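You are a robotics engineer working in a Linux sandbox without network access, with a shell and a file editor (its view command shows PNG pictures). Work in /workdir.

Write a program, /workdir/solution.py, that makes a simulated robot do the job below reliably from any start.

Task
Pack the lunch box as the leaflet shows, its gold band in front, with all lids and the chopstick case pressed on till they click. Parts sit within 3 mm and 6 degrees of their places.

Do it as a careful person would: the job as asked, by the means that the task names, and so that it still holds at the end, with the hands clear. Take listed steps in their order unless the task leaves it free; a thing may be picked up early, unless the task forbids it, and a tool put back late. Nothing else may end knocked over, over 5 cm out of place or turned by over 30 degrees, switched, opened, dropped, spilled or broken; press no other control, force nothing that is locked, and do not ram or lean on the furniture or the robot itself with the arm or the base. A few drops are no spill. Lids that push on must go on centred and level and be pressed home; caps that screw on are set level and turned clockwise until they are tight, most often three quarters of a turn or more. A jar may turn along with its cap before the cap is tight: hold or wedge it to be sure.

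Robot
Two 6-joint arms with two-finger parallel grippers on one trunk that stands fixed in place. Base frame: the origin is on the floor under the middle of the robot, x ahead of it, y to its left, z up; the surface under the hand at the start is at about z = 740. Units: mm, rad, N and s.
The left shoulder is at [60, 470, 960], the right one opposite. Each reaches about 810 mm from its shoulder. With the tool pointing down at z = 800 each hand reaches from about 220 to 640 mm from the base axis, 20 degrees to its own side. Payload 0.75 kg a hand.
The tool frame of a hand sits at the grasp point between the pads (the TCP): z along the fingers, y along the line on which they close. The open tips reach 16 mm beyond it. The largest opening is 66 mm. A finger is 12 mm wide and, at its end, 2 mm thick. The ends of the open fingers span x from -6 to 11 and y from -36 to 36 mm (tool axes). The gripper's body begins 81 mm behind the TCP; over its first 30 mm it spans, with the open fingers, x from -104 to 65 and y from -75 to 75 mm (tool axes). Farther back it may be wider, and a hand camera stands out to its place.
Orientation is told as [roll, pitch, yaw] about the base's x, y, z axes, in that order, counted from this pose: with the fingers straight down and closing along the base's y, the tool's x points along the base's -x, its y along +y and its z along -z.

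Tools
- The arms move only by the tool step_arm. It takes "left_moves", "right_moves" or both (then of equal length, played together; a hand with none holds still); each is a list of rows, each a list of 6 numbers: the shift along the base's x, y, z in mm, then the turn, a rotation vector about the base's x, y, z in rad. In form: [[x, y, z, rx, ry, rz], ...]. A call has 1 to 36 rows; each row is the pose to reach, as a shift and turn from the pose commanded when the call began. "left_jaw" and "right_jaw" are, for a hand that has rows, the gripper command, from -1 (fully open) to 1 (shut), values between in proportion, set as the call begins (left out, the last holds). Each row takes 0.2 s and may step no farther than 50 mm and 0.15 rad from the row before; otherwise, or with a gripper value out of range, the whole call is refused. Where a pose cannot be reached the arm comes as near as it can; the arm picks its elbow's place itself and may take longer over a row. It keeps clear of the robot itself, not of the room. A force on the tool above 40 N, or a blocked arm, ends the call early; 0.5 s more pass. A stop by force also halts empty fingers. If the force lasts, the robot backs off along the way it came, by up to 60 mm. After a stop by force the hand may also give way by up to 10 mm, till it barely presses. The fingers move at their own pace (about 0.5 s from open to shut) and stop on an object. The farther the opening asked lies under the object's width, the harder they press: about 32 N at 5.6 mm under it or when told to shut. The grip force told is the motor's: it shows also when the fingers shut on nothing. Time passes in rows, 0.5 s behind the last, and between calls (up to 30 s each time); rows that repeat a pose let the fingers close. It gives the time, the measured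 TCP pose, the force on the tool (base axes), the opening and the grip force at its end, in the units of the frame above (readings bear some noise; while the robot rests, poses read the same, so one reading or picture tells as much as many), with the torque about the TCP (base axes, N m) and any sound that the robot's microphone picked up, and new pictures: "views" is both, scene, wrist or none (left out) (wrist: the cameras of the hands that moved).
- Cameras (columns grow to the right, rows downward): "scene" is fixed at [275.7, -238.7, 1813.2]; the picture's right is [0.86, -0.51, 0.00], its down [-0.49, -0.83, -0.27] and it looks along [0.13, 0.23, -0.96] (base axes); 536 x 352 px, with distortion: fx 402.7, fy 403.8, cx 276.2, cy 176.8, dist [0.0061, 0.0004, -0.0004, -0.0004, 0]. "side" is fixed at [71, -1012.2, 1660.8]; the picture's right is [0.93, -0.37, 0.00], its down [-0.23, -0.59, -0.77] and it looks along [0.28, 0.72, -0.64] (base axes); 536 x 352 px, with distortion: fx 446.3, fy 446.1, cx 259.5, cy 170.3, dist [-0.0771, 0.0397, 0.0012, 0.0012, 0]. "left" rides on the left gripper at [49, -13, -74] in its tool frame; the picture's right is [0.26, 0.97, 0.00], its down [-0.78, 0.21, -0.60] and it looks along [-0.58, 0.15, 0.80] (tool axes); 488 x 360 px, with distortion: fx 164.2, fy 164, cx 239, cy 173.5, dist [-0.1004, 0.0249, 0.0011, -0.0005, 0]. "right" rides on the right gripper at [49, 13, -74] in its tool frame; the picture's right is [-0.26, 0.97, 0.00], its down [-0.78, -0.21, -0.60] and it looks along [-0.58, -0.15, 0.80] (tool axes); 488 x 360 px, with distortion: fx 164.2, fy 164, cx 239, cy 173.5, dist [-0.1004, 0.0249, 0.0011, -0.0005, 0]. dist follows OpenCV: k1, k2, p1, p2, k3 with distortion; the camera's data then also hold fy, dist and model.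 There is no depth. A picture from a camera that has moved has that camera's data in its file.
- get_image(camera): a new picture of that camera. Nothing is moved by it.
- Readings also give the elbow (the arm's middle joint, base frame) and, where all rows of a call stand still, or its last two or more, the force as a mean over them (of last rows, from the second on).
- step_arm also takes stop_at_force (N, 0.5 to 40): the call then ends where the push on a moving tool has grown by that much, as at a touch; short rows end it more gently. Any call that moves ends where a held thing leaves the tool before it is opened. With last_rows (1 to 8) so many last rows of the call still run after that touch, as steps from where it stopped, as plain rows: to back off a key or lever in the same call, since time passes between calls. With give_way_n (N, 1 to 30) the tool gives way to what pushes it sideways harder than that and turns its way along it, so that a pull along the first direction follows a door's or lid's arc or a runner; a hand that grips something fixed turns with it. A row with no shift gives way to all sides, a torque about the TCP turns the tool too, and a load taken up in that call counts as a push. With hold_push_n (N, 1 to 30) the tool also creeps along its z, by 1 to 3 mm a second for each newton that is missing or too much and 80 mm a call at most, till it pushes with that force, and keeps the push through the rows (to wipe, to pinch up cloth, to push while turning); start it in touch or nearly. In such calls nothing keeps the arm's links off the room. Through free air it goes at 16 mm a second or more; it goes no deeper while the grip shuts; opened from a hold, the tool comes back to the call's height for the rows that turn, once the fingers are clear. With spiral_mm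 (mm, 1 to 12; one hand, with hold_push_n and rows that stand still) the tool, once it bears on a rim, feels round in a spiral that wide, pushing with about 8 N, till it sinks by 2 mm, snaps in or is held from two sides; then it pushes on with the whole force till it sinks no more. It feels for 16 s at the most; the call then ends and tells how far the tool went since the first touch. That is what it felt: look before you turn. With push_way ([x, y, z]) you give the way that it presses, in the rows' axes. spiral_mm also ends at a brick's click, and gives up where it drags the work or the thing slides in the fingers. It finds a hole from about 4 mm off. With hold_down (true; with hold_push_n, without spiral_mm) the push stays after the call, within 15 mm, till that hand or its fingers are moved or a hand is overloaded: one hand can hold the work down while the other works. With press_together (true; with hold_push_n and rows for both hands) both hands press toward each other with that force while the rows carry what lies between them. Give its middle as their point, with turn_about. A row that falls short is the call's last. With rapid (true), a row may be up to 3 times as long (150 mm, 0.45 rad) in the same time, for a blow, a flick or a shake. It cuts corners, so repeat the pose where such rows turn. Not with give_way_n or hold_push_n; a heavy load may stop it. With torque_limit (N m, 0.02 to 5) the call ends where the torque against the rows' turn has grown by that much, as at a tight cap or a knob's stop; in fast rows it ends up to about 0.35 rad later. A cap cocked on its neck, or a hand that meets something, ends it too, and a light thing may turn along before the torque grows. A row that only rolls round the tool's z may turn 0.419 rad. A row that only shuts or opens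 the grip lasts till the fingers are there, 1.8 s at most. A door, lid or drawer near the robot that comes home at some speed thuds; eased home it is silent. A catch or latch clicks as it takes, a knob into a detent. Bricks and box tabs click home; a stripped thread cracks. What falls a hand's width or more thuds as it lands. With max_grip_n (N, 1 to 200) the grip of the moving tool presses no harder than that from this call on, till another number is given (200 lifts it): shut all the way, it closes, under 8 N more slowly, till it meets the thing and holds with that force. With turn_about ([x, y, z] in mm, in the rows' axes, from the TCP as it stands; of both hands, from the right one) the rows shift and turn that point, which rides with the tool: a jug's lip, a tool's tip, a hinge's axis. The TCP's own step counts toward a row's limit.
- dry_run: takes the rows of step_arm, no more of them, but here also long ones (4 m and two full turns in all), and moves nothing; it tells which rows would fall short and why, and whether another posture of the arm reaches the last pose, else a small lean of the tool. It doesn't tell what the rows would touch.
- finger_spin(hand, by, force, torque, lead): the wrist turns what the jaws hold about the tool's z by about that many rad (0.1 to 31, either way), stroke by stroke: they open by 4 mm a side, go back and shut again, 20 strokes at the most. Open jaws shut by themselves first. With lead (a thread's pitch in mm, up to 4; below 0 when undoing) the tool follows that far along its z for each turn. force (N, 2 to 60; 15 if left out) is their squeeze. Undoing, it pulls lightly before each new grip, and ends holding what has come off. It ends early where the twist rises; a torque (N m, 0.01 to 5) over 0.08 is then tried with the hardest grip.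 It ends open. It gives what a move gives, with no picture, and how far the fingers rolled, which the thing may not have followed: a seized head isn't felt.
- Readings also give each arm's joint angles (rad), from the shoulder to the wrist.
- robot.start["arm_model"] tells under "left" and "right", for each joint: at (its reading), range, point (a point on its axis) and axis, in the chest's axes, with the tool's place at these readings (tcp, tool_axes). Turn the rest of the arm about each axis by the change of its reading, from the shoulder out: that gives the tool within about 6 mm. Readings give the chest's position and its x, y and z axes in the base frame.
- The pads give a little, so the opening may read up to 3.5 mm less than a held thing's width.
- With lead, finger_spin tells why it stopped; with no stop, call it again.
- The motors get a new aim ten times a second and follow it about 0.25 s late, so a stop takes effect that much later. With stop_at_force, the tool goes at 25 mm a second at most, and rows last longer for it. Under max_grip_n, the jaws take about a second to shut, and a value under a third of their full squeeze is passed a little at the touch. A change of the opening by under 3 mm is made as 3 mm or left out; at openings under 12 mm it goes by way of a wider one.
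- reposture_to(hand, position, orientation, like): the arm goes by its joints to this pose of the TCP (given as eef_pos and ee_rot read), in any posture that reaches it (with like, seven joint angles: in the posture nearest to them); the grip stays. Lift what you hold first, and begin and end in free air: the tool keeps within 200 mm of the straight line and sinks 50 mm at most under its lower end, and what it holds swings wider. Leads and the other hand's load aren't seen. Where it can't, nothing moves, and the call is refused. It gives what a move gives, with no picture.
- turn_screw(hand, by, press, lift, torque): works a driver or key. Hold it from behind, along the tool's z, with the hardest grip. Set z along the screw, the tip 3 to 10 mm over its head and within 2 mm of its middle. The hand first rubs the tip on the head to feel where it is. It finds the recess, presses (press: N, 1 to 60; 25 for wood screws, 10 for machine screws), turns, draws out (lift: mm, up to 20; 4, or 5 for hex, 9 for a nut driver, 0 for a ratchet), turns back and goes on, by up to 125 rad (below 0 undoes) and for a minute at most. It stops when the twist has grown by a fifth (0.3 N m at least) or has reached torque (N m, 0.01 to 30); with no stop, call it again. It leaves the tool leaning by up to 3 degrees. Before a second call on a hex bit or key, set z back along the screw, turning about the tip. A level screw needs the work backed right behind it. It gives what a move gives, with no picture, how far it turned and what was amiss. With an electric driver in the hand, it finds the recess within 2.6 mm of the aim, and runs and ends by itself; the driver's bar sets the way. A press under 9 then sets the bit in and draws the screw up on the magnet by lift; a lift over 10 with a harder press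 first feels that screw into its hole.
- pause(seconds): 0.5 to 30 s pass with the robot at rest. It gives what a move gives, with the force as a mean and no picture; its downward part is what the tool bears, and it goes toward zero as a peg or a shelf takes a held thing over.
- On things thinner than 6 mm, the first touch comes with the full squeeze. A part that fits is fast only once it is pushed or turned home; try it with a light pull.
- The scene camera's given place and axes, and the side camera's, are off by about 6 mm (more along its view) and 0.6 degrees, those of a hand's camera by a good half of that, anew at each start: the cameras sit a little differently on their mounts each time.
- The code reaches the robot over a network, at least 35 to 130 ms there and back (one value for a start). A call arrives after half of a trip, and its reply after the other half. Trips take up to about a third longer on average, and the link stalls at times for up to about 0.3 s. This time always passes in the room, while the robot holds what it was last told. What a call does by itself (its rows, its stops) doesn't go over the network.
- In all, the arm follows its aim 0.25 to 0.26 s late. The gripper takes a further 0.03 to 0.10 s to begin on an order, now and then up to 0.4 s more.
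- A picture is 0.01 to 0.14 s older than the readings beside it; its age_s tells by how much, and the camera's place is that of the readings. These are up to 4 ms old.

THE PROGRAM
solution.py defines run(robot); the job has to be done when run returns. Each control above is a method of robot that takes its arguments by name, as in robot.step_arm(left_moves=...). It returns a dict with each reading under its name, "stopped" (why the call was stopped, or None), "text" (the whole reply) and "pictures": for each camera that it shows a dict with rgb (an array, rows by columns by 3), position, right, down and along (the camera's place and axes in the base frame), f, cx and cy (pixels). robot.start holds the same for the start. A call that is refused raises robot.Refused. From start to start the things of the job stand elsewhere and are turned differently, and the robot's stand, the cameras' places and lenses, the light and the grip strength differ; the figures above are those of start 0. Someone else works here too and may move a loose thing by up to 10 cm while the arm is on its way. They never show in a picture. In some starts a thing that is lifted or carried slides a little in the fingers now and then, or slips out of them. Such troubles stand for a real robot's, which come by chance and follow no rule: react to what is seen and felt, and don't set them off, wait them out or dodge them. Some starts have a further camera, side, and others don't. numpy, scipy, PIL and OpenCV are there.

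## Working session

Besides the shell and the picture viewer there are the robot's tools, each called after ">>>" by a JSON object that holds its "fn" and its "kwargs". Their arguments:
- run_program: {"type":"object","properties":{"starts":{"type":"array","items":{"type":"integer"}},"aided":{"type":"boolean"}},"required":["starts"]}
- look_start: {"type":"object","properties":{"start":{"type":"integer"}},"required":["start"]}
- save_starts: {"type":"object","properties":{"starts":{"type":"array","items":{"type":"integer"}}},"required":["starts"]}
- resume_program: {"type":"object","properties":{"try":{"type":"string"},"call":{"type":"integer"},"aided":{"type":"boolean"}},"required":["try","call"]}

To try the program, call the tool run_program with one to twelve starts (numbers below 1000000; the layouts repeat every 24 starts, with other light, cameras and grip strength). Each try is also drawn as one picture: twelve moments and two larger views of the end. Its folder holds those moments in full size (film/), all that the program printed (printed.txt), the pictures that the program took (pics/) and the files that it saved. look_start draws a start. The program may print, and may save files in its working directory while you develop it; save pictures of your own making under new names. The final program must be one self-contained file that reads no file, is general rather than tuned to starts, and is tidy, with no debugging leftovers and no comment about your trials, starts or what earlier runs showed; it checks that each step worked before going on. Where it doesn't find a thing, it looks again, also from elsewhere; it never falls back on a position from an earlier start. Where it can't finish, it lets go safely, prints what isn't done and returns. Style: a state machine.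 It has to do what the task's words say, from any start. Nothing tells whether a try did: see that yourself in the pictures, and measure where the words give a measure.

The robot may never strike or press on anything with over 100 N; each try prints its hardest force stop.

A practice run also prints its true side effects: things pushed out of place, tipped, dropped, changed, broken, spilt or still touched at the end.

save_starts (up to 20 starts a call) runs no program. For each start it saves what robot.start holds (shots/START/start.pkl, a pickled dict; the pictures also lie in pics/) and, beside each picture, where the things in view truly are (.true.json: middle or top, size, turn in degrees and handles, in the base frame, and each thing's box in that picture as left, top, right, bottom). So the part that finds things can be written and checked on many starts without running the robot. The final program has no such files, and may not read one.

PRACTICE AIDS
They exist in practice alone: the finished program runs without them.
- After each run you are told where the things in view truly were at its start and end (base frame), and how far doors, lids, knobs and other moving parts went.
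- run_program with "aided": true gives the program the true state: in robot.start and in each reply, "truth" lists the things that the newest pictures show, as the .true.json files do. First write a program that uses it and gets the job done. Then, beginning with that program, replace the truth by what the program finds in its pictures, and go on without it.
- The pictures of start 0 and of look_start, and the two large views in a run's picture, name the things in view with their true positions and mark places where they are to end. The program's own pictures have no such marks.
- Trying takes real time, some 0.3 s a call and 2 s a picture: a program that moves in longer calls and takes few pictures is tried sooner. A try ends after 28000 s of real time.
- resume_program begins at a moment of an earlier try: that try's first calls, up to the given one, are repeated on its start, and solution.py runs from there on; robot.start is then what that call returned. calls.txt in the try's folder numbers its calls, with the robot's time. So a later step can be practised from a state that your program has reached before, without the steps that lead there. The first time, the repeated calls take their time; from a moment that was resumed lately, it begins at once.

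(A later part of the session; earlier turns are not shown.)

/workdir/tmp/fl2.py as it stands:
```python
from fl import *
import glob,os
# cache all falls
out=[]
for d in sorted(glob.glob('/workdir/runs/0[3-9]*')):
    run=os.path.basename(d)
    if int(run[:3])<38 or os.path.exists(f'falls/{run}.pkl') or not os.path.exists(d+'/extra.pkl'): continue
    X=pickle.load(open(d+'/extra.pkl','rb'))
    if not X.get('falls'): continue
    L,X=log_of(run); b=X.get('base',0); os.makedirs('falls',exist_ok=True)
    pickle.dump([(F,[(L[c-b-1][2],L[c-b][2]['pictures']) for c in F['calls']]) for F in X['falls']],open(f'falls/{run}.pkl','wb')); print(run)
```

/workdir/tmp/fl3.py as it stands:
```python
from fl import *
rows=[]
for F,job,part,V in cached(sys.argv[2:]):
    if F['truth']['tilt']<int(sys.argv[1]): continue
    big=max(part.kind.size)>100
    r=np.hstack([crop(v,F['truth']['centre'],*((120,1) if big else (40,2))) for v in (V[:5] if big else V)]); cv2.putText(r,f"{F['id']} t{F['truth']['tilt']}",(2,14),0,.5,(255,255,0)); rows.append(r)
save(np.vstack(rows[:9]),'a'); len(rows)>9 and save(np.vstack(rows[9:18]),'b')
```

>>> {"fn": "run_program", "kwargs": {"starts": [116,117,118,119], "aided": true}}

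```text
start 116: the program ran to its end; ended at 611 s after 339 calls; force stops 0; side effects: none; picture: runs/040_start116/film.png
truly, at the start (base frame, mm): lunch box middle [453.0, -66.0, 767.0], turned -92.0 degrees; long divider middle [524.0, 198.0, 767.0], turned -88.0 degrees; short divider middle [476.0, 197.0, 767.0], turned -88.0 degrees; small croquette middle [299.0, 271.0, 757.0], turned -92.0 degrees; small croquette middle [379.0, 268.0, 757.0], turned -92.0 degrees; chicken bite middle [297.0, 202.0, 760.0], turned -92.0 degrees; chicken bite middle [377.0, 199.0, 760.0], turned -92.0 degrees; rice roll slice middle [295.0, 135.0, 755.0], turned -92.0 degrees; rice roll slice middle [375.0, 132.0, 755.0], turned -92.0 degrees; kimchi cup middle [280.0, 9.0, 754.0], turned 1.0 degrees; kimchi cup middle [311.0, -68.0, 754.0], turned -64.0 degrees; cup lid middle [285.0, -157.0, 745.0], turned -97.0 degrees; cup lid middle [316.0, -226.0, 745.0], turned 4.0 degrees; lunch box lid middle [478.0, -358.0, 757.0], turned -79.0 degrees; chopstick case middle [298.0, -377.0, 749.0], turned -113.0 degrees; steel food tray middle [337.0, 202.0, 745.0], turned -92.0 degrees
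truly, at the end (base frame, mm): lunch box middle [304.0, -38.0, 767.0], turned -91.0 degrees; long divider middle [399.0, 64.0, 771.0], turned -85.0 degrees; short divider middle [431.0, 170.0, 749.0], turned -89.0 degrees; small croquette middle [299.0, 271.0, 757.0], turned -92.0 degrees; small croquette middle [379.0, 268.0, 757.0], turned -92.0 degrees; chicken bite middle [297.0, 202.0, 760.0], turned -92.0 degrees; chicken bite middle [377.0, 199.0, 760.0], turned -92.0 degrees; rice roll slice middle [295.0, 135.0, 755.0], turned -92.0 degrees; rice roll slice middle [372.0, 132.0, 755.0], turned -94.0 degrees; kimchi cup middle [419.0, -341.0, 765.0], turned 2.0 degrees; kimchi cup middle [438.0, -454.0, 765.0], turned -94.0 degrees; cup lid middle [539.0, -374.0, 756.0], turned -82.0 degrees; cup lid middle [316.0, -226.0, 745.0], turned 4.0 degrees; lunch box lid middle [478.0, -358.0, 757.0], turned -79.0 degrees; chopstick case middle [298.0, -377.0, 749.0], turned -113.0 degrees; divider holder middle [497.0, 198.0, 747.0], turned -88.0 degrees
truly, parts that move: pizza box lid flap turns from 90 (shut) to 0 (open) degrees: 0 at the start, 0 to 0 on the way, 0 at the end

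start 117: the program ran to its end; ended at 684 s after 393 calls; force stops 0; side effects: none; picture: runs/040_start117/film.png
truly, at the start (base frame, mm): lunch box middle [449.0, -144.0, 767.0], turned -89.0 degrees; long divider middle [516.0, 163.0, 767.0], turned -89.0 degrees; short divider middle [468.0, 162.0, 767.0], turned -89.0 degrees; small croquette middle [304.0, 217.0, 757.0], turned -97.0 degrees; small croquette middle [383.0, 208.0, 757.0], turned -97.0 degrees; chicken bite middle [296.0, 149.0, 760.0], turned -97.0 degrees; chicken bite middle [375.0, 139.0, 760.0], turned -97.0 degrees; rice roll slice middle [288.0, 82.0, 755.0], turned -97.0 degrees; rice roll slice middle [367.0, 72.0, 755.0], turned -97.0 degrees; kimchi cup middle [303.0, -68.0, 754.0], turned -126.0 degrees; kimchi cup middle [226.0, -110.0, 754.0], turned 29.0 degrees; cup lid middle [306.0, -162.0, 745.0], turned -55.0 degrees; cup lid middle [305.0, -273.0, 745.0], turned -173.0 degrees; lunch box lid middle [473.0, -398.0, 757.0], turned -90.0 degrees; chopstick case middle [313.0, -413.0, 749.0], turned -104.0 degrees; steel food tray middle [336.0, 145.0, 745.0], turned -97.0 degrees
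truly, at the end (base frame, mm): lunch box middle [300.0, -90.0, 767.0], turned -96.0 degrees; long divider middle [383.0, 74.0, 786.0], turned -105.0 degrees; short divider middle [427.0, 84.0, 758.0], turned -93.0 degrees; small croquette middle [304.0, 217.0, 757.0], turned -97.0 degrees; small croquette middle [383.0, 208.0, 757.0], turned -97.0 degrees; chicken bite middle [296.0, 149.0, 760.0], turned -97.0 degrees; chicken bite middle [373.0, 140.0, 760.0], turned -92.0 degrees; rice roll slice middle [288.0, 82.0, 755.0], turned -97.0 degrees; rice roll slice middle [367.0, 73.0, 755.0], turned -97.0 degrees; kimchi cup middle [417.0, -427.0, 765.0], turned -141.0 degrees; kimchi cup middle [418.0, -485.0, 765.0], turned 28.0 degrees; cup lid middle [417.0, -311.0, 756.0], turned -55.0 degrees; cup lid middle [528.0, -483.0, 756.0], turned -173.0 degrees; lunch box lid middle [473.0, -398.0, 757.0], turned -90.0 degrees; chopstick case middle [313.0, -413.0, 749.0], turned -104.0 degrees; divider holder middle [490.0, 163.0, 747.0], turned -88.0 degrees
truly, parts that move: pizza box lid flap turns from 90 (shut) to 0 (open) degrees: 0 at the start, 0 to 0 on the way, 0 at the end

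start 118: the program ran to its end; ended at 675 s after 370 calls; force stops 0; side effects: none; picture: runs/040_start118/film.png
truly, at the start (base frame, mm): lunch box middle [562.0, -126.0, 767.0], turned -94.0 degrees; long divider middle [631.0, 140.0, 767.0], turned -80.0 degrees; short divider middle [583.0, 131.0, 767.0], turned -80.0 degrees; small croquette middle [377.0, 221.0, 757.0], turned -83.0 degrees; small croquette middle [456.0, 231.0, 757.0], turned -83.0 degrees; chicken bite middle [385.0, 153.0, 760.0], turned -83.0 degrees; chicken bite middle [465.0, 162.0, 760.0], turned -83.0 degrees; rice roll slice middle [393.0, 86.0, 755.0], turned -83.0 degrees; rice roll slice middle [473.0, 96.0, 755.0], turned -83.0 degrees; kimchi cup middle [352.0, -110.0, 754.0], turned 65.0 degrees; kimchi cup middle [418.0, -31.0, 754.0], turned 118.0 degrees; cup lid middle [423.0, -110.0, 745.0], turned -96.0 degrees; cup lid middle [362.0, -231.0, 745.0], turned -100.0 degrees; lunch box lid middle [571.0, -396.0, 757.0], turned -82.0 degrees; chopstick case middle [379.0, -426.0, 749.0], turned -71.0 degrees; steel food tray middle [425.0, 159.0, 745.0], turned -83.0 degrees
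truly, at the end (base frame, mm): lunch box middle [379.0, -94.0, 767.0], turned -96.0 degrees; long divider middle [618.0, 124.0, 756.0], turned -82.0 degrees; short divider middle [398.0, -114.0, 774.0], turned -15.0 degrees; small croquette middle [376.0, 221.0, 757.0], turned -83.0 degrees; small croquette middle [456.0, 231.0, 757.0], turned -83.0 degrees; chicken bite middle [385.0, 153.0, 760.0], turned -83.0 degrees; chicken bite middle [465.0, 162.0, 760.0], turned -83.0 degrees; rice roll slice middle [393.0, 86.0, 755.0], turned -83.0 degrees; rice roll slice middle [473.0, 96.0, 755.0], turned -83.0 degrees; kimchi cup middle [515.0, -374.0, 765.0], turned 47.0 degrees; kimchi cup middle [524.0, -431.0, 765.0], turned 73.0 degrees; cup lid middle [526.0, -487.0, 756.0], turned 174.0 degrees; cup lid middle [504.0, -317.0, 756.0], turned -70.0 degrees; lunch box lid middle [571.0, -396.0, 757.0], turned -82.0 degrees; chopstick case middle [379.0, -426.0, 749.0], turned -71.0 degrees; steel food tray middle [425.0, 159.0, 745.0], turned -83.0 degrees
truly, parts that move: pizza box lid flap turns from 90 (shut) to 0 (open) degrees: 0 at the start, 0 to 0 on the way, 0 at the end

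start 119: the program ran to its end; ended at 670 s after 381 calls; force stops 0; side effects: none; picture: runs/040_start119/film.png
truly, at the start (base frame, mm): lunch box middle [595.0, -36.0, 767.0], turned -5.0 degrees; long divider middle [642.0, 230.0, 767.0], turned -76.0 degrees; short divider middle [596.0, 219.0, 767.0], turned -76.0 degrees; small croquette middle [402.0, 294.0, 757.0], turned -96.0 degrees; small croquette middle [481.0, 286.0, 757.0], turned -96.0 degrees; chicken bite middle [395.0, 226.0, 760.0], turned -96.0 degrees; chicken bite middle [474.0, 217.0, 760.0], turned -96.0 degrees; rice roll slice middle [387.0, 159.0, 755.0], turned -96.0 degrees; rice roll slice middle [466.0, 150.0, 755.0], turned -96.0 degrees; kimchi cup middle [410.0, 57.0, 754.0], turned 1.0 degrees; kimchi cup middle [409.0, -15.0, 754.0], turned -69.0 degrees; cup lid middle [400.0, -83.0, 745.0], turned -87.0 degrees; cup lid middle [399.0, -163.0, 745.0], turned -109.0 degrees; lunch box lid middle [597.0, -309.0, 757.0], turned 180.0 degrees; chopstick case middle [415.0, -363.0, 749.0], turned -89.0 degrees; steel food tray middle [434.0, 222.0, 745.0], turned -96.0 degrees
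truly, at the end (base frame, mm): lunch box middle [382.0, -23.0, 767.0], turned -91.0 degrees; long divider middle [515.0, 93.0, 749.0], turned -97.0 degrees; short divider middle [566.0, 165.0, 751.0], turned -90.0 degrees; small croquette middle [402.0, 294.0, 757.0], turned -96.0 degrees; small croquette middle [481.0, 285.0, 757.0], turned -96.0 degrees; chicken bite middle [395.0, 226.0, 760.0], turned -96.0 degrees; chicken bite middle [474.0, 217.0, 760.0], turned -97.0 degrees; rice roll slice middle [387.0, 159.0, 755.0], turned -96.0 degrees; rice roll slice middle [466.0, 150.0, 755.0], turned -96.0 degrees; kimchi cup middle [510.0, -248.0, 765.0], turned -29.0 degrees; kimchi cup middle [511.0, -365.0, 765.0], turned -115.0 degrees; cup lid middle [567.0, -365.0, 756.0], turned -117.0 degrees; cup lid middle [566.0, -252.0, 756.0], turned -125.0 degrees; lunch box lid middle [597.0, -309.0, 757.0], turned 180.0 degrees; chopstick case middle [415.0, -363.0, 749.0], turned -89.0 degrees; divider holder middle [619.0, 224.0, 747.0], turned -76.0 degrees
truly, parts that move: pizza box left lid wing turns from 90 (shut) to 0 (open) degrees: 0 at the start, 0 to 0 on the way, 0 at the end; pizza box lid flap turns from 90 (shut) to 0 (open) degrees: 0 at the start, 0 to 0 on the way, 0 at the end
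```

```bash
cd /workdir/tmp; python fl2.py; python fl3.py 0 long short
```

```text
040_start116
040_start117
040_start118
040_start119
```

View /workdir/tmp/a.png

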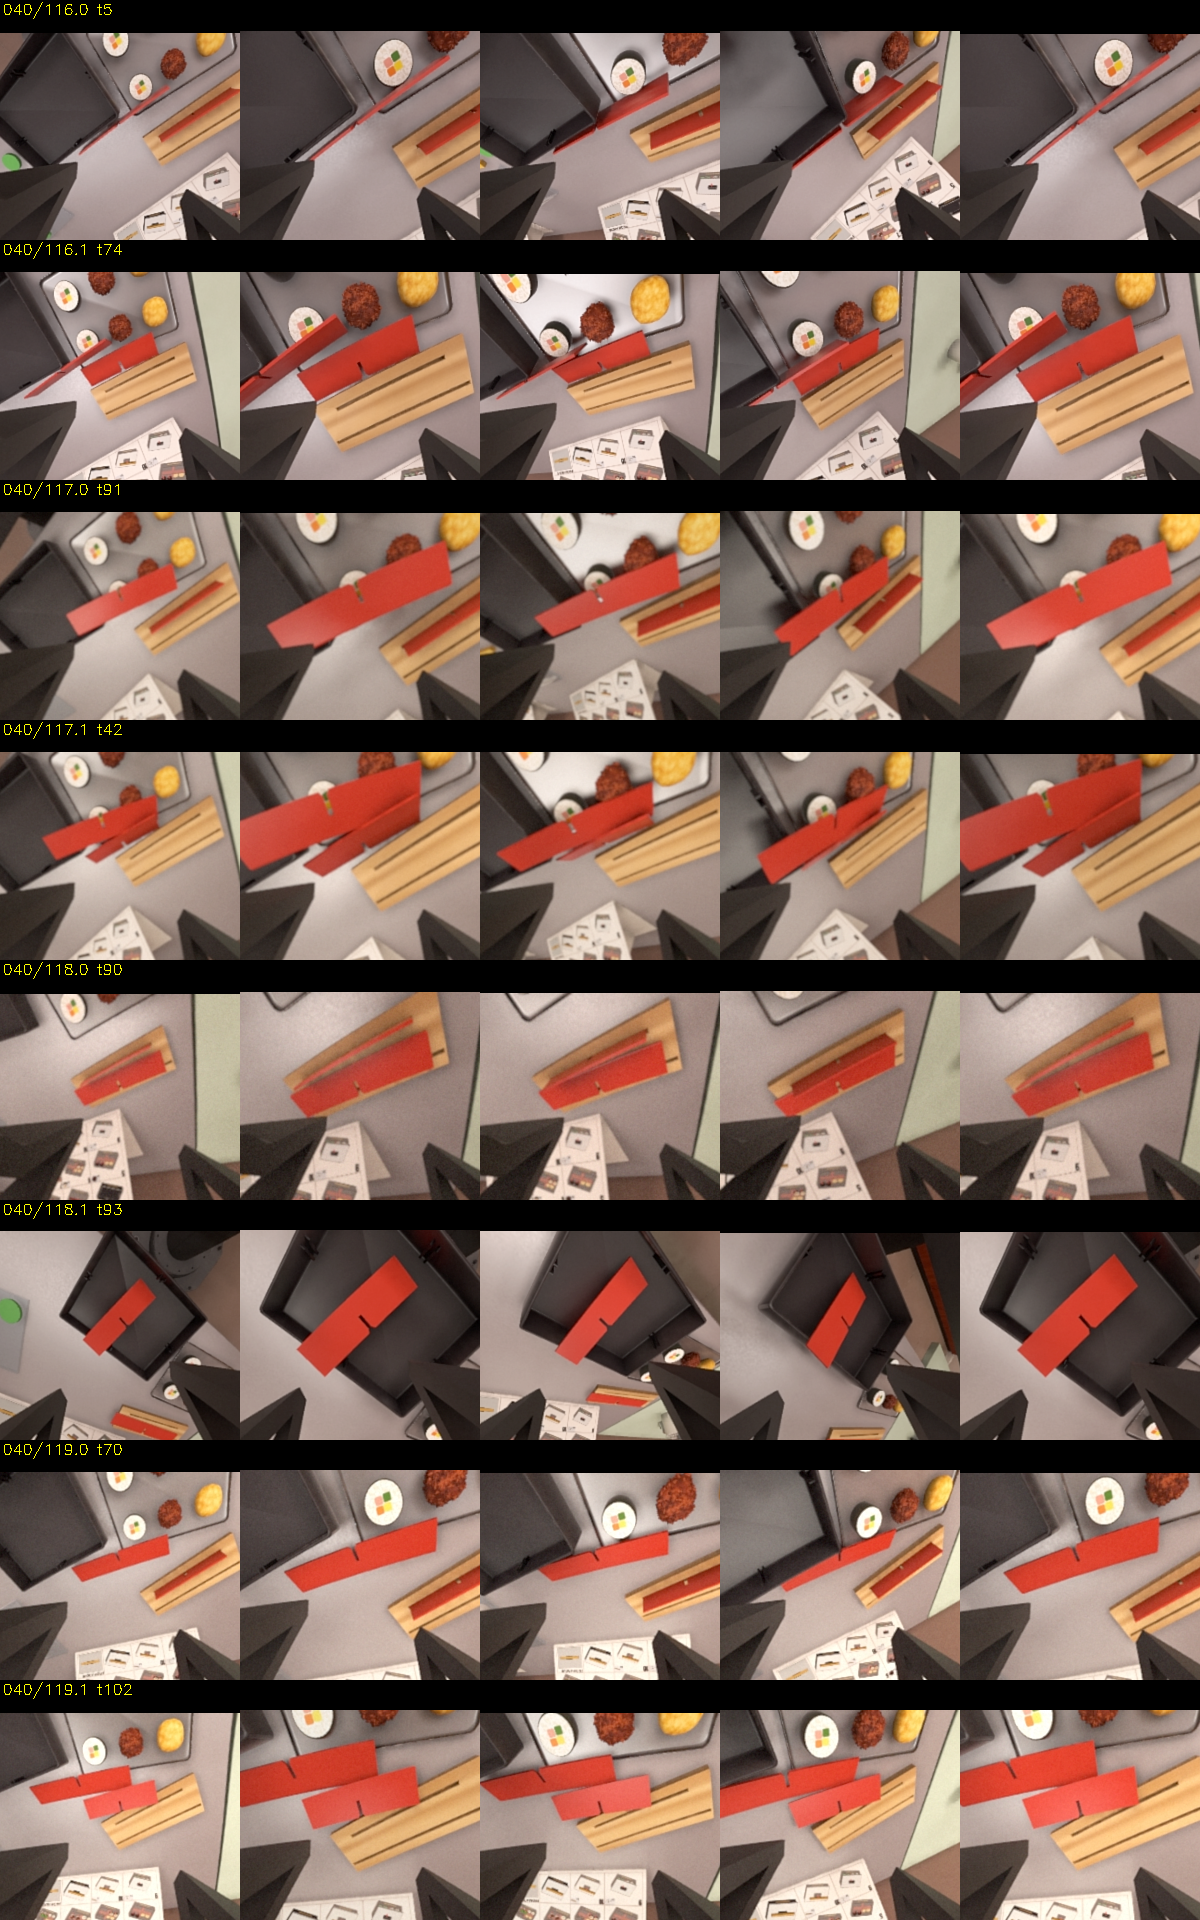

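```bash
cd /workdir; ls; wc -l src/*.py; cat src/build.sh src/final.sh; cat src/a_base.py src/b_arm.py
```

```text
__pycache__
core.py
dev.py
final.py
harness.py
kin.py
pics
runs
shots
solution.py
src
start0
tmp
   107 src/a_base.py
   239 src/b_arm.py
   286 src/c_view.py
   184 src/d_box.py
   233 src/e_parts.py
   182 src/f_scene.py
   213 src/g_plan.py
   741 src/h_job.py
  2185 total
#!/bin/sh
cd /workdir/src; cat [a-z]_*.py > ../core.py
#!/bin/sh
cd /workdir/src; python - <<'P'
import glob,re
parts=[''.join(l for l in open(f) if not l.rstrip().endswith('#dbg')).strip('\n') for f in sorted(glob.glob('[a-z]_*.py'))]
open('/workdir/final.py','w').write('\n\n\n'.join(parts)+'\n')
P
python -c "import sys; sys.path.insert(0,'/workdir'); import final"; grep -n "say(\|extra\[\|remember" /workdir/final.py; wc /workdir/final.py
"""Pack the lunch box as its leaflet shows.

The hand cameras first calibrate both arms against the box rim and the fingertips.  A state machine then
brings the box within reach of both arms and works through the leaflet, measuring each part just before it
is taken and again after it is put down.  Units are mm, rad and N; a pose is a pair (position, rotation).
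"""
import contextlib
import itertools
from dataclasses import dataclass, replace

import cv2
import numpy as np
from scipy.ndimage import map_coordinates
from scipy.optimize import least_squares
from scipy.spatial.transform import Rotation

TABLE = 740.0
UP = np.array([0.0, 0.0, 1.0])


class Failed(Exception):
    """A step could not be done; the message tells what is left undone."""


class Stopped(Exception):
    """A move was cut short: the hand met something, or lost what it held."""


# ---------------------------------------------------------------- geometry

def turn(vector):
    """Rotation matrix of a rotation vector."""
    return cv2.Rodrigues(np.array(vector, float))[0]


def turn_of(matrix):
    """Rotation vector of a rotation matrix."""
    return Rotation.from_matrix(matrix).as_rotvec()


def rot_z(angle):
    c, s = np.cos(angle), np.sin(angle)
    return np.array([[c, -s, 0.0], [s, c, 0.0], [0.0, 0.0, 1.0]])


def rot_y(angle):
    c, s = np.cos(angle), np.sin(angle)
    return np.array([[c, 0.0, s], [0.0, 1.0, 0.0], [-s, 0.0, c]])


def wrap(angle, period=2 * np.pi):
    return (angle + period / 2) % period - period / 2


def length(vector):
    return float(np.linalg.norm(vector))


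def distance(a, b):
    """How far two poses lie apart, seen from above."""
    return length((a[0] - b[0])[:2])


def flat_pose(x, y, z, yaw=0.0):
    return np.array([x, y, z], float), rot_z(yaw)


def yaw_of(pose):
    return float(np.arctan2(pose[1][1, 0], pose[1][0, 0]))


def swivel(a, b):
    """How far two poses are turned against each other, seen from above."""
    return abs(wrap(yaw_of(a) - yaw_of(b)))


def compose(a, b):
    return a[0] + a[1] @ b[0], a[1] @ b[1]


def inverse(a):
    return -a[1].T @ a[0], a[1].T


def apply(pose, points):
    return pose[0] + np.asarray(points, float) @ pose[1].T


def nudged(pose, step):
    """The pose shifted by step[:3] and turned about its own origin by step[3:], in the outer axes."""
    return pose[0] + step[:3], turn(step[3:]) @ pose[1]


def difference(a, b):
    """The step that nudges pose b into pose a."""
    return np.r_[a[0] - b[0], turn_of(a[1] @ b[1].T)]


def raised(pose, height):
    return pose[0] + height * UP, pose[1]


def hand_turn(yaw, lean=0.0):
    """Fingers down with the camera's side toward yaw; lean tips the hand over toward the camera's side."""
    return rot_z(yaw) @ rot_y(lean) @ np.diag([1.0, -1.0, -1.0])


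# ---------------------------------------------------------------- the arms

UPPER_ARM = np.array([59.5, 0.0, 300.0])
FOREARM, HAND = 300.0, 200.0
ELBOW_OFFSET = np.arctan2(UPPER_ARM[0], UPPER_ARM[2])
MOST_REACH = 596.0                                  # shoulder to wrist, short of a straight elbow
JOINT_LOW = np.array([-2.9, -1.0, 0.3, -1.5, 0.25, -2.95])
JOINT_HIGH = np.array([2.9, 1.205, 2.6, 1.5, 2.15, 2.95])
OPEN = 66.0
MOST_PUSH = 30.0
TIP = np.array([2.5, 0.0, 16.0])                    # middle between the fingertips, tool axes
HAND_BODY = np.array(list(itertools.product((-104.0, 65.0), (-96.0, 96.0), (-81.0, -150.0))))
TRUNK_FRONT, TRUNK_TOP = 145.0, 980.0
SWING = np.array([0.014, 0.05, 0.04, 0.025, 0.03, 0.025])       # more than friction holds each joint back


def forward(shoulder, q):
    swing = rot_z(q[0])
    fore = swing @ rot_y(q[1] + q[2])
    tool = fore @ rot_z(q[3]) @ rot_y(q[4]) @ rot_z(q[5])
    return shoulder + swing @ rot_y(q[1]) @ UPPER_ARM + FOREARM * fore[:, 2] + HAND * tool[:, 2], tool


def backward(shoulder, pose):
    """Joint angles (elbow up) for a tool pose."""
    wrist = pose[0] - HAND * pose[1][:, 2] - shoulder
    upper = length(UPPER_ARM)
    bend = np.arccos(np.clip((wrist @ wrist - upper ** 2 - FOREARM ** 2) / (2 * upper * FOREARM), -1, 1))
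    swing = np.arctan2(wrist[1], wrist[0])
    lift = (np.arctan2(np.hypot(wrist[0], wrist[1]), wrist[2]) - ELBOW_OFFSET
            - np.arctan2(FOREARM * np.sin(bend), upper + FOREARM * np.cos(bend)))
    m = (rot_z(swing) @ rot_y(lift + bend + ELBOW_OFFSET)).T @ pose[1]
    return np.array([swing, lift, bend + ELBOW_OFFSET, np.arctan2(m[1, 2], m[0, 2]),
                     np.arccos(np.clip(m[2, 2], -1, 1)), np.arctan2(m[2, 1], -m[2, 0])])


class Arm:
    """One arm, moved by true poses: it makes up for its encoders' offsets and for its joints' friction."""

    def __init__(self, robot, side):
        self.robot, self.side = robot, side
        self.sign = 1 if side == "left" else -1
        self.shoulder = np.array([60.0, 470.0 * self.sign, 960.0])
        self.base = self.shoulder, np.eye(3)        # where the shoulder truly is
        self.offset = np.zeros(6)                   # true joint angles less the read ones
        self.way = np.ones(6)                       # the way that each joint last moved
        self.trim = np.zeros((2, 6))                # learnt lag of each joint, going back and going forth
        self.doubt = np.diag([4.0, 0.006, 0.006]) ** 2      # about the shoulder's height and tilts
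        self.tint = np.ones(3)                      # its camera's colour cast
        self.shut = self.clicked = False
        self.read(robot.start)
        self.aim = self.q                           # the readings that the joints were last led to
        self.command = forward(self.shoulder, self.q)
        picture = robot.start["pictures"][side]
        self.mount = compose(inverse(self.command), camera_pose(picture))

    def read(self, reply):
        self.reply = reply
        tool = Rotation.from_euler("xyz", reply[self.side + "_ee_rot"]).as_matrix() @ np.diag([-1.0, 1.0, -1.0])
        self.q = backward(self.shoulder, (np.array(reply[self.side + "_eef_pos"], float), tool))
        self.width = reply[self.side + "_gripper_width"]
        self.push = reply[self.side + "_force"][2]
        self.clicked |= any(sound in str(reply.get("heard")) for sound in ("snap", "click"))

    @property
    def pose(self):
        return self.pose_at(self.q)

    def pose_at(self, q):
        """Where the tool truly is at these readings."""
        return compose(self.base, forward(0.0, q + self.offset))

    def joints(self, pose):
        """The readings at which the tool truly has this pose."""
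        return backward(0.0, compose(inverse(self.base), pose)) - self.offset

    def margin(self, pose):
        """How well the pose lies within reach, roughly in mm; below zero it is out of reach."""
        room = MOST_REACH - length(pose[0] - HAND * pose[1][:, 2] - self.base[0])
        q = self.joints(pose)
        body = apply(forward(self.shoulder, q), HAND_BODY)
        trunk = np.maximum(body[:, 0] - TRUNK_FRONT, body[:, 2] - TRUNK_TOP).min()
        return min(room, trunk, 400 * (q - JOINT_LOW).min(), 400 * (JOINT_HIGH - q).min())

    def jacobian(self, q, point):
        """Step of a point that rides with the tool, and the tool's turn, for each radian of each joint."""
        def at(angles):
            return compose(self.pose_at(angles), (point, np.eye(3)))
        return np.array([difference(at(q + 1e-4 * e), at(q)) for e in np.eye(6)]).T / 1e-4

    def lag(self, q, way):
        """How far the command has to lead joints that move this way."""
        pose = forward(self.shoulder, q)
        radius = length((pose[0] - HAND * pose[1][:, 2] - self.shoulder)[:2])
        back = np.array([-0.003, -radius * 7e-5, -0.011, -0.0015, -0.0025, -0.0025])
        forth = np.array([0.003, -0.003, -0.002, 0.0015, 0.0025, 0.0025])
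        return np.where(way > 0, forth + self.trim[1], back + self.trim[0])

    def send(self, commands, **options):
        """Play commanded joint angles, one row each, split up where a row would be too long."""
        poses, last = [], self.command
        for q in commands:
            pose = forward(self.shoulder, q)
            step = difference(pose, last)
            parts = int(max(length(step[:3]) / 48, length(step[3:]) / 0.14)) + 1
            poses += [nudged(last, step * (i + 1) / parts) for i in range(parts)]
            last = pose
        while poses:
            count = len(poses) if len(poses) <= 36 else 18
            batch, poses = poses[:count], poses[count:]
            rows = [difference(pose, self.command).tolist() for pose in batch]
            self.command = batch[-1]
            reply = self.robot.step_arm(**{self.side + "_moves": rows}, **options)
            self.read(reply)
            if reply["stopped"]:
                self.command, self.aim = forward(self.shoulder, self.q), self.q
                raise Stopped(reply["stopped"])
            if any("out of reach" in key for key in reply):
                self.restart()

    def restart(self):
        """Make the commanded pose known again, where the arm stands."""
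        self.way, self.aim = np.ones(6), self.q
        self.command = forward(self.shoulder, self.q + self.lag(self.q, self.way))
        angles = Rotation.from_matrix(self.command[1] @ np.diag([-1.0, 1.0, -1.0])).as_euler("xyz")
        with contextlib.suppress(self.robot.Refused):
            self.read(self.robot.reposture_to(hand=self.side, position=self.command[0].tolist(),
                                              orientation=angles.tolist(), like=list(self.reply[self.side + "_joint angles"])))

    def follow(self, goals):
        """Lead the joints through these readings, and rest at the last."""
        command, last = backward(self.shoulder, self.command), self.aim
        commands = []
        for q in goals:
            onward = (q - last) * self.way
            moving = (onward > 0) | (onward < -0.004)
            self.way = np.where(onward < -0.004, -self.way, self.way)
            command = np.where(moving, q + self.lag(q, self.way), command)
            last = np.where(moving, q, last)
            commands.append(command)
        self.aim = last
        self.send(commands + commands[-1:])

    def line(self, start, end, pace):
        """Readings along a straight line, pace mm a row; the wrist's roll goes the way that its joint allows."""
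        a, b = self.joints(start), self.joints(end)
        roll = b[5] - a[5]
        step = difference((end[0], end[1] @ rot_z(-roll)), start)
        rows = int(max(length(step[:3]), 280 * length(step[3:]), 200 * abs(roll)) / pace) + 1
        path = []
        for share in np.arange(1, rows + 1) / rows:
            position, tool = nudged(start, step * share)
            path.append(self.joints((position, tool @ rot_z(roll * share))))
        return path

    def move(self, *poses, pace=30.0):
        """Go through these poses on straight lines, and ease into the last."""
        stops = (self.pose_at(self.aim),) + poses
        path = [self.aim] + [q for a, b in zip(stops, poses) for q in self.line(a, b, pace)]
        self.follow(path[1:-1] + [path[-1] + share * (path[-2] - path[-1]) for share in (0.4, 0.1, 0.0)])

    def settle(self, pose, point=TIP, within=0.8, tries=4):
        """Come to a pose with each joint moving as it will on the way down, till a point of the tool is in place."""
        goal = self.joints(pose)
        down = self.joints(raised(pose, -40)) - goal
        for _ in range(tries):
            self.way, self.aim = np.where(abs(down) > 0.004, np.sign(down), 1.0), goal
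            self.send([goal + self.lag(goal, self.way) - share * self.way * SWING
                       for share in (1.0, 0.7, 0.45, 0.3, 0.2, 0.1, 0.0, 0.0)])
            self.trim[(self.way > 0).astype(int), range(6)] += 0.6 * np.clip(goal - self.q, -0.01, 0.01)
            error = apply(self.pose, point) - apply(pose, point)
            if length(error[:2]) < within and abs(error[2]) < 2 * within:
                break

    def wrist_step(self, point, shift):
        """The step of the wrist's joints that shifts a point of the tool by (x, y) and turns it by a yaw."""
        return np.r_[0, 0, 0, np.linalg.solve(self.jacobian(self.q, point)[[0, 1, 5], 3:], shift)]

    def nudge(self, pose, point, within=0.6, tries=6, lever=30.0):
        """Bring the tool sideways into place with the wrist alone, whose friction is least.

        What counts is a point of the tool, and what lies as far from it as lever.
        """
        for attempt in range(tries + 1):
            error = np.r_[apply(pose, point) - apply(self.pose, point), difference(pose, self.pose)[3:]][[0, 1, 5]]
            say('  nudge', error * [1, 1, 100], round(apply(self.pose, point)[2] - apply(pose, point)[2], 1), self.push) #dbg
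            step = self.wrist_step(point, error)
            self.aim = np.r_[self.aim[:3], (self.q + step)[3:]]
            if max(length(error[:2]), lever * abs(error[2])) < within or attempt == tries:
                break
            self.send([backward(self.shoulder, self.command) + step * min(0.7, 0.015 / abs(step[:5]).max())] * 2)

    def rock_down(self, depth, point, sway):
        """Go down by depth while the wrist sways a point of the tool to and fro by this vector."""
        start, step = self.pose_at(self.aim), self.wrist_step(point, np.r_[sway[:2], 0])
        self.follow([self.joints(raised(start, -depth * i / 32)) + step * np.sin(i * np.pi / 4) for i in range(1, 33)])

    def sink(self, depth, force, step=1.5, steady=None):
        """Go straight down, by depth at most, till the push has grown by force or something clicks.

        Once the tool is held up, each joint is led on by its share of an upright push, so that nothing is dragged.
        steady is a point of the tool and a spot; the wrist then steers to keep the one over the other.
        """
        start, free, clicked = self.pose_at(self.aim), self.push, self.clicked
        slope = self.jacobian(self.aim, TIP)[2]
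        lead, steer = 0.0, np.zeros(6)
        while self.clicked == clicked and self.push < min(max(free, 1.5) + force, MOST_PUSH) and lead < depth + force:
            sunk = start[0][2] - self.pose[0][2]
            if sunk > depth - step / 2:
                break
            lead += step if self.push < 20 else 1.0
            sunk = min(lead, sunk + step)
            if steady is not None:
                steer += 0.5 * self.wrist_step(steady[0], (steady[1] - apply(self.pose, steady[0])) * [1, 1, 0])
                steer = steer.clip(-0.02, 0.02)
            self.follow([self.joints(raised(start, -sunk)) - (lead - sunk) * slope / (slope @ slope) + steer])
            say('  sink', round(lead, 1), self.pose[0] - start[0], self.reply[self.side + '_force'], self.width) #dbg
            free = min(free, self.push)

    def level(self, point, gap):
        """Raise and tilt the shoulder's model, given that at this point the fingertips truly lie lower by gap."""
        lever = point - self.base[0]
        slope = np.array([1.0, lever[1], -lever[0]])
        gain = self.doubt @ slope / (slope @ self.doubt @ slope + 0.2)
        self.doubt = self.doubt - np.outer(gain, slope @ self.doubt)
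        self.base = nudged(self.base, np.r_[0, 0, -gain * gap, 0])

    def grip(self, width, force=200.0, rows=3):
        """Set the opening, or shut with width 0, and wait for the fingers."""
        jaw = float(np.clip(1 - width / 33.0, -1, 1))
        self.shut = width == 0
        self.send([backward(self.shoulder, self.command)] * rows, max_grip_n=force, **{self.side + "_jaw": jaw})

    def look(self):
        """A picture from this hand, at rest."""
        self.read(self.robot.pause(seconds=0.5))
        return View(self.robot.get_image(camera=self.side)["pictures"][self.side], self)
```

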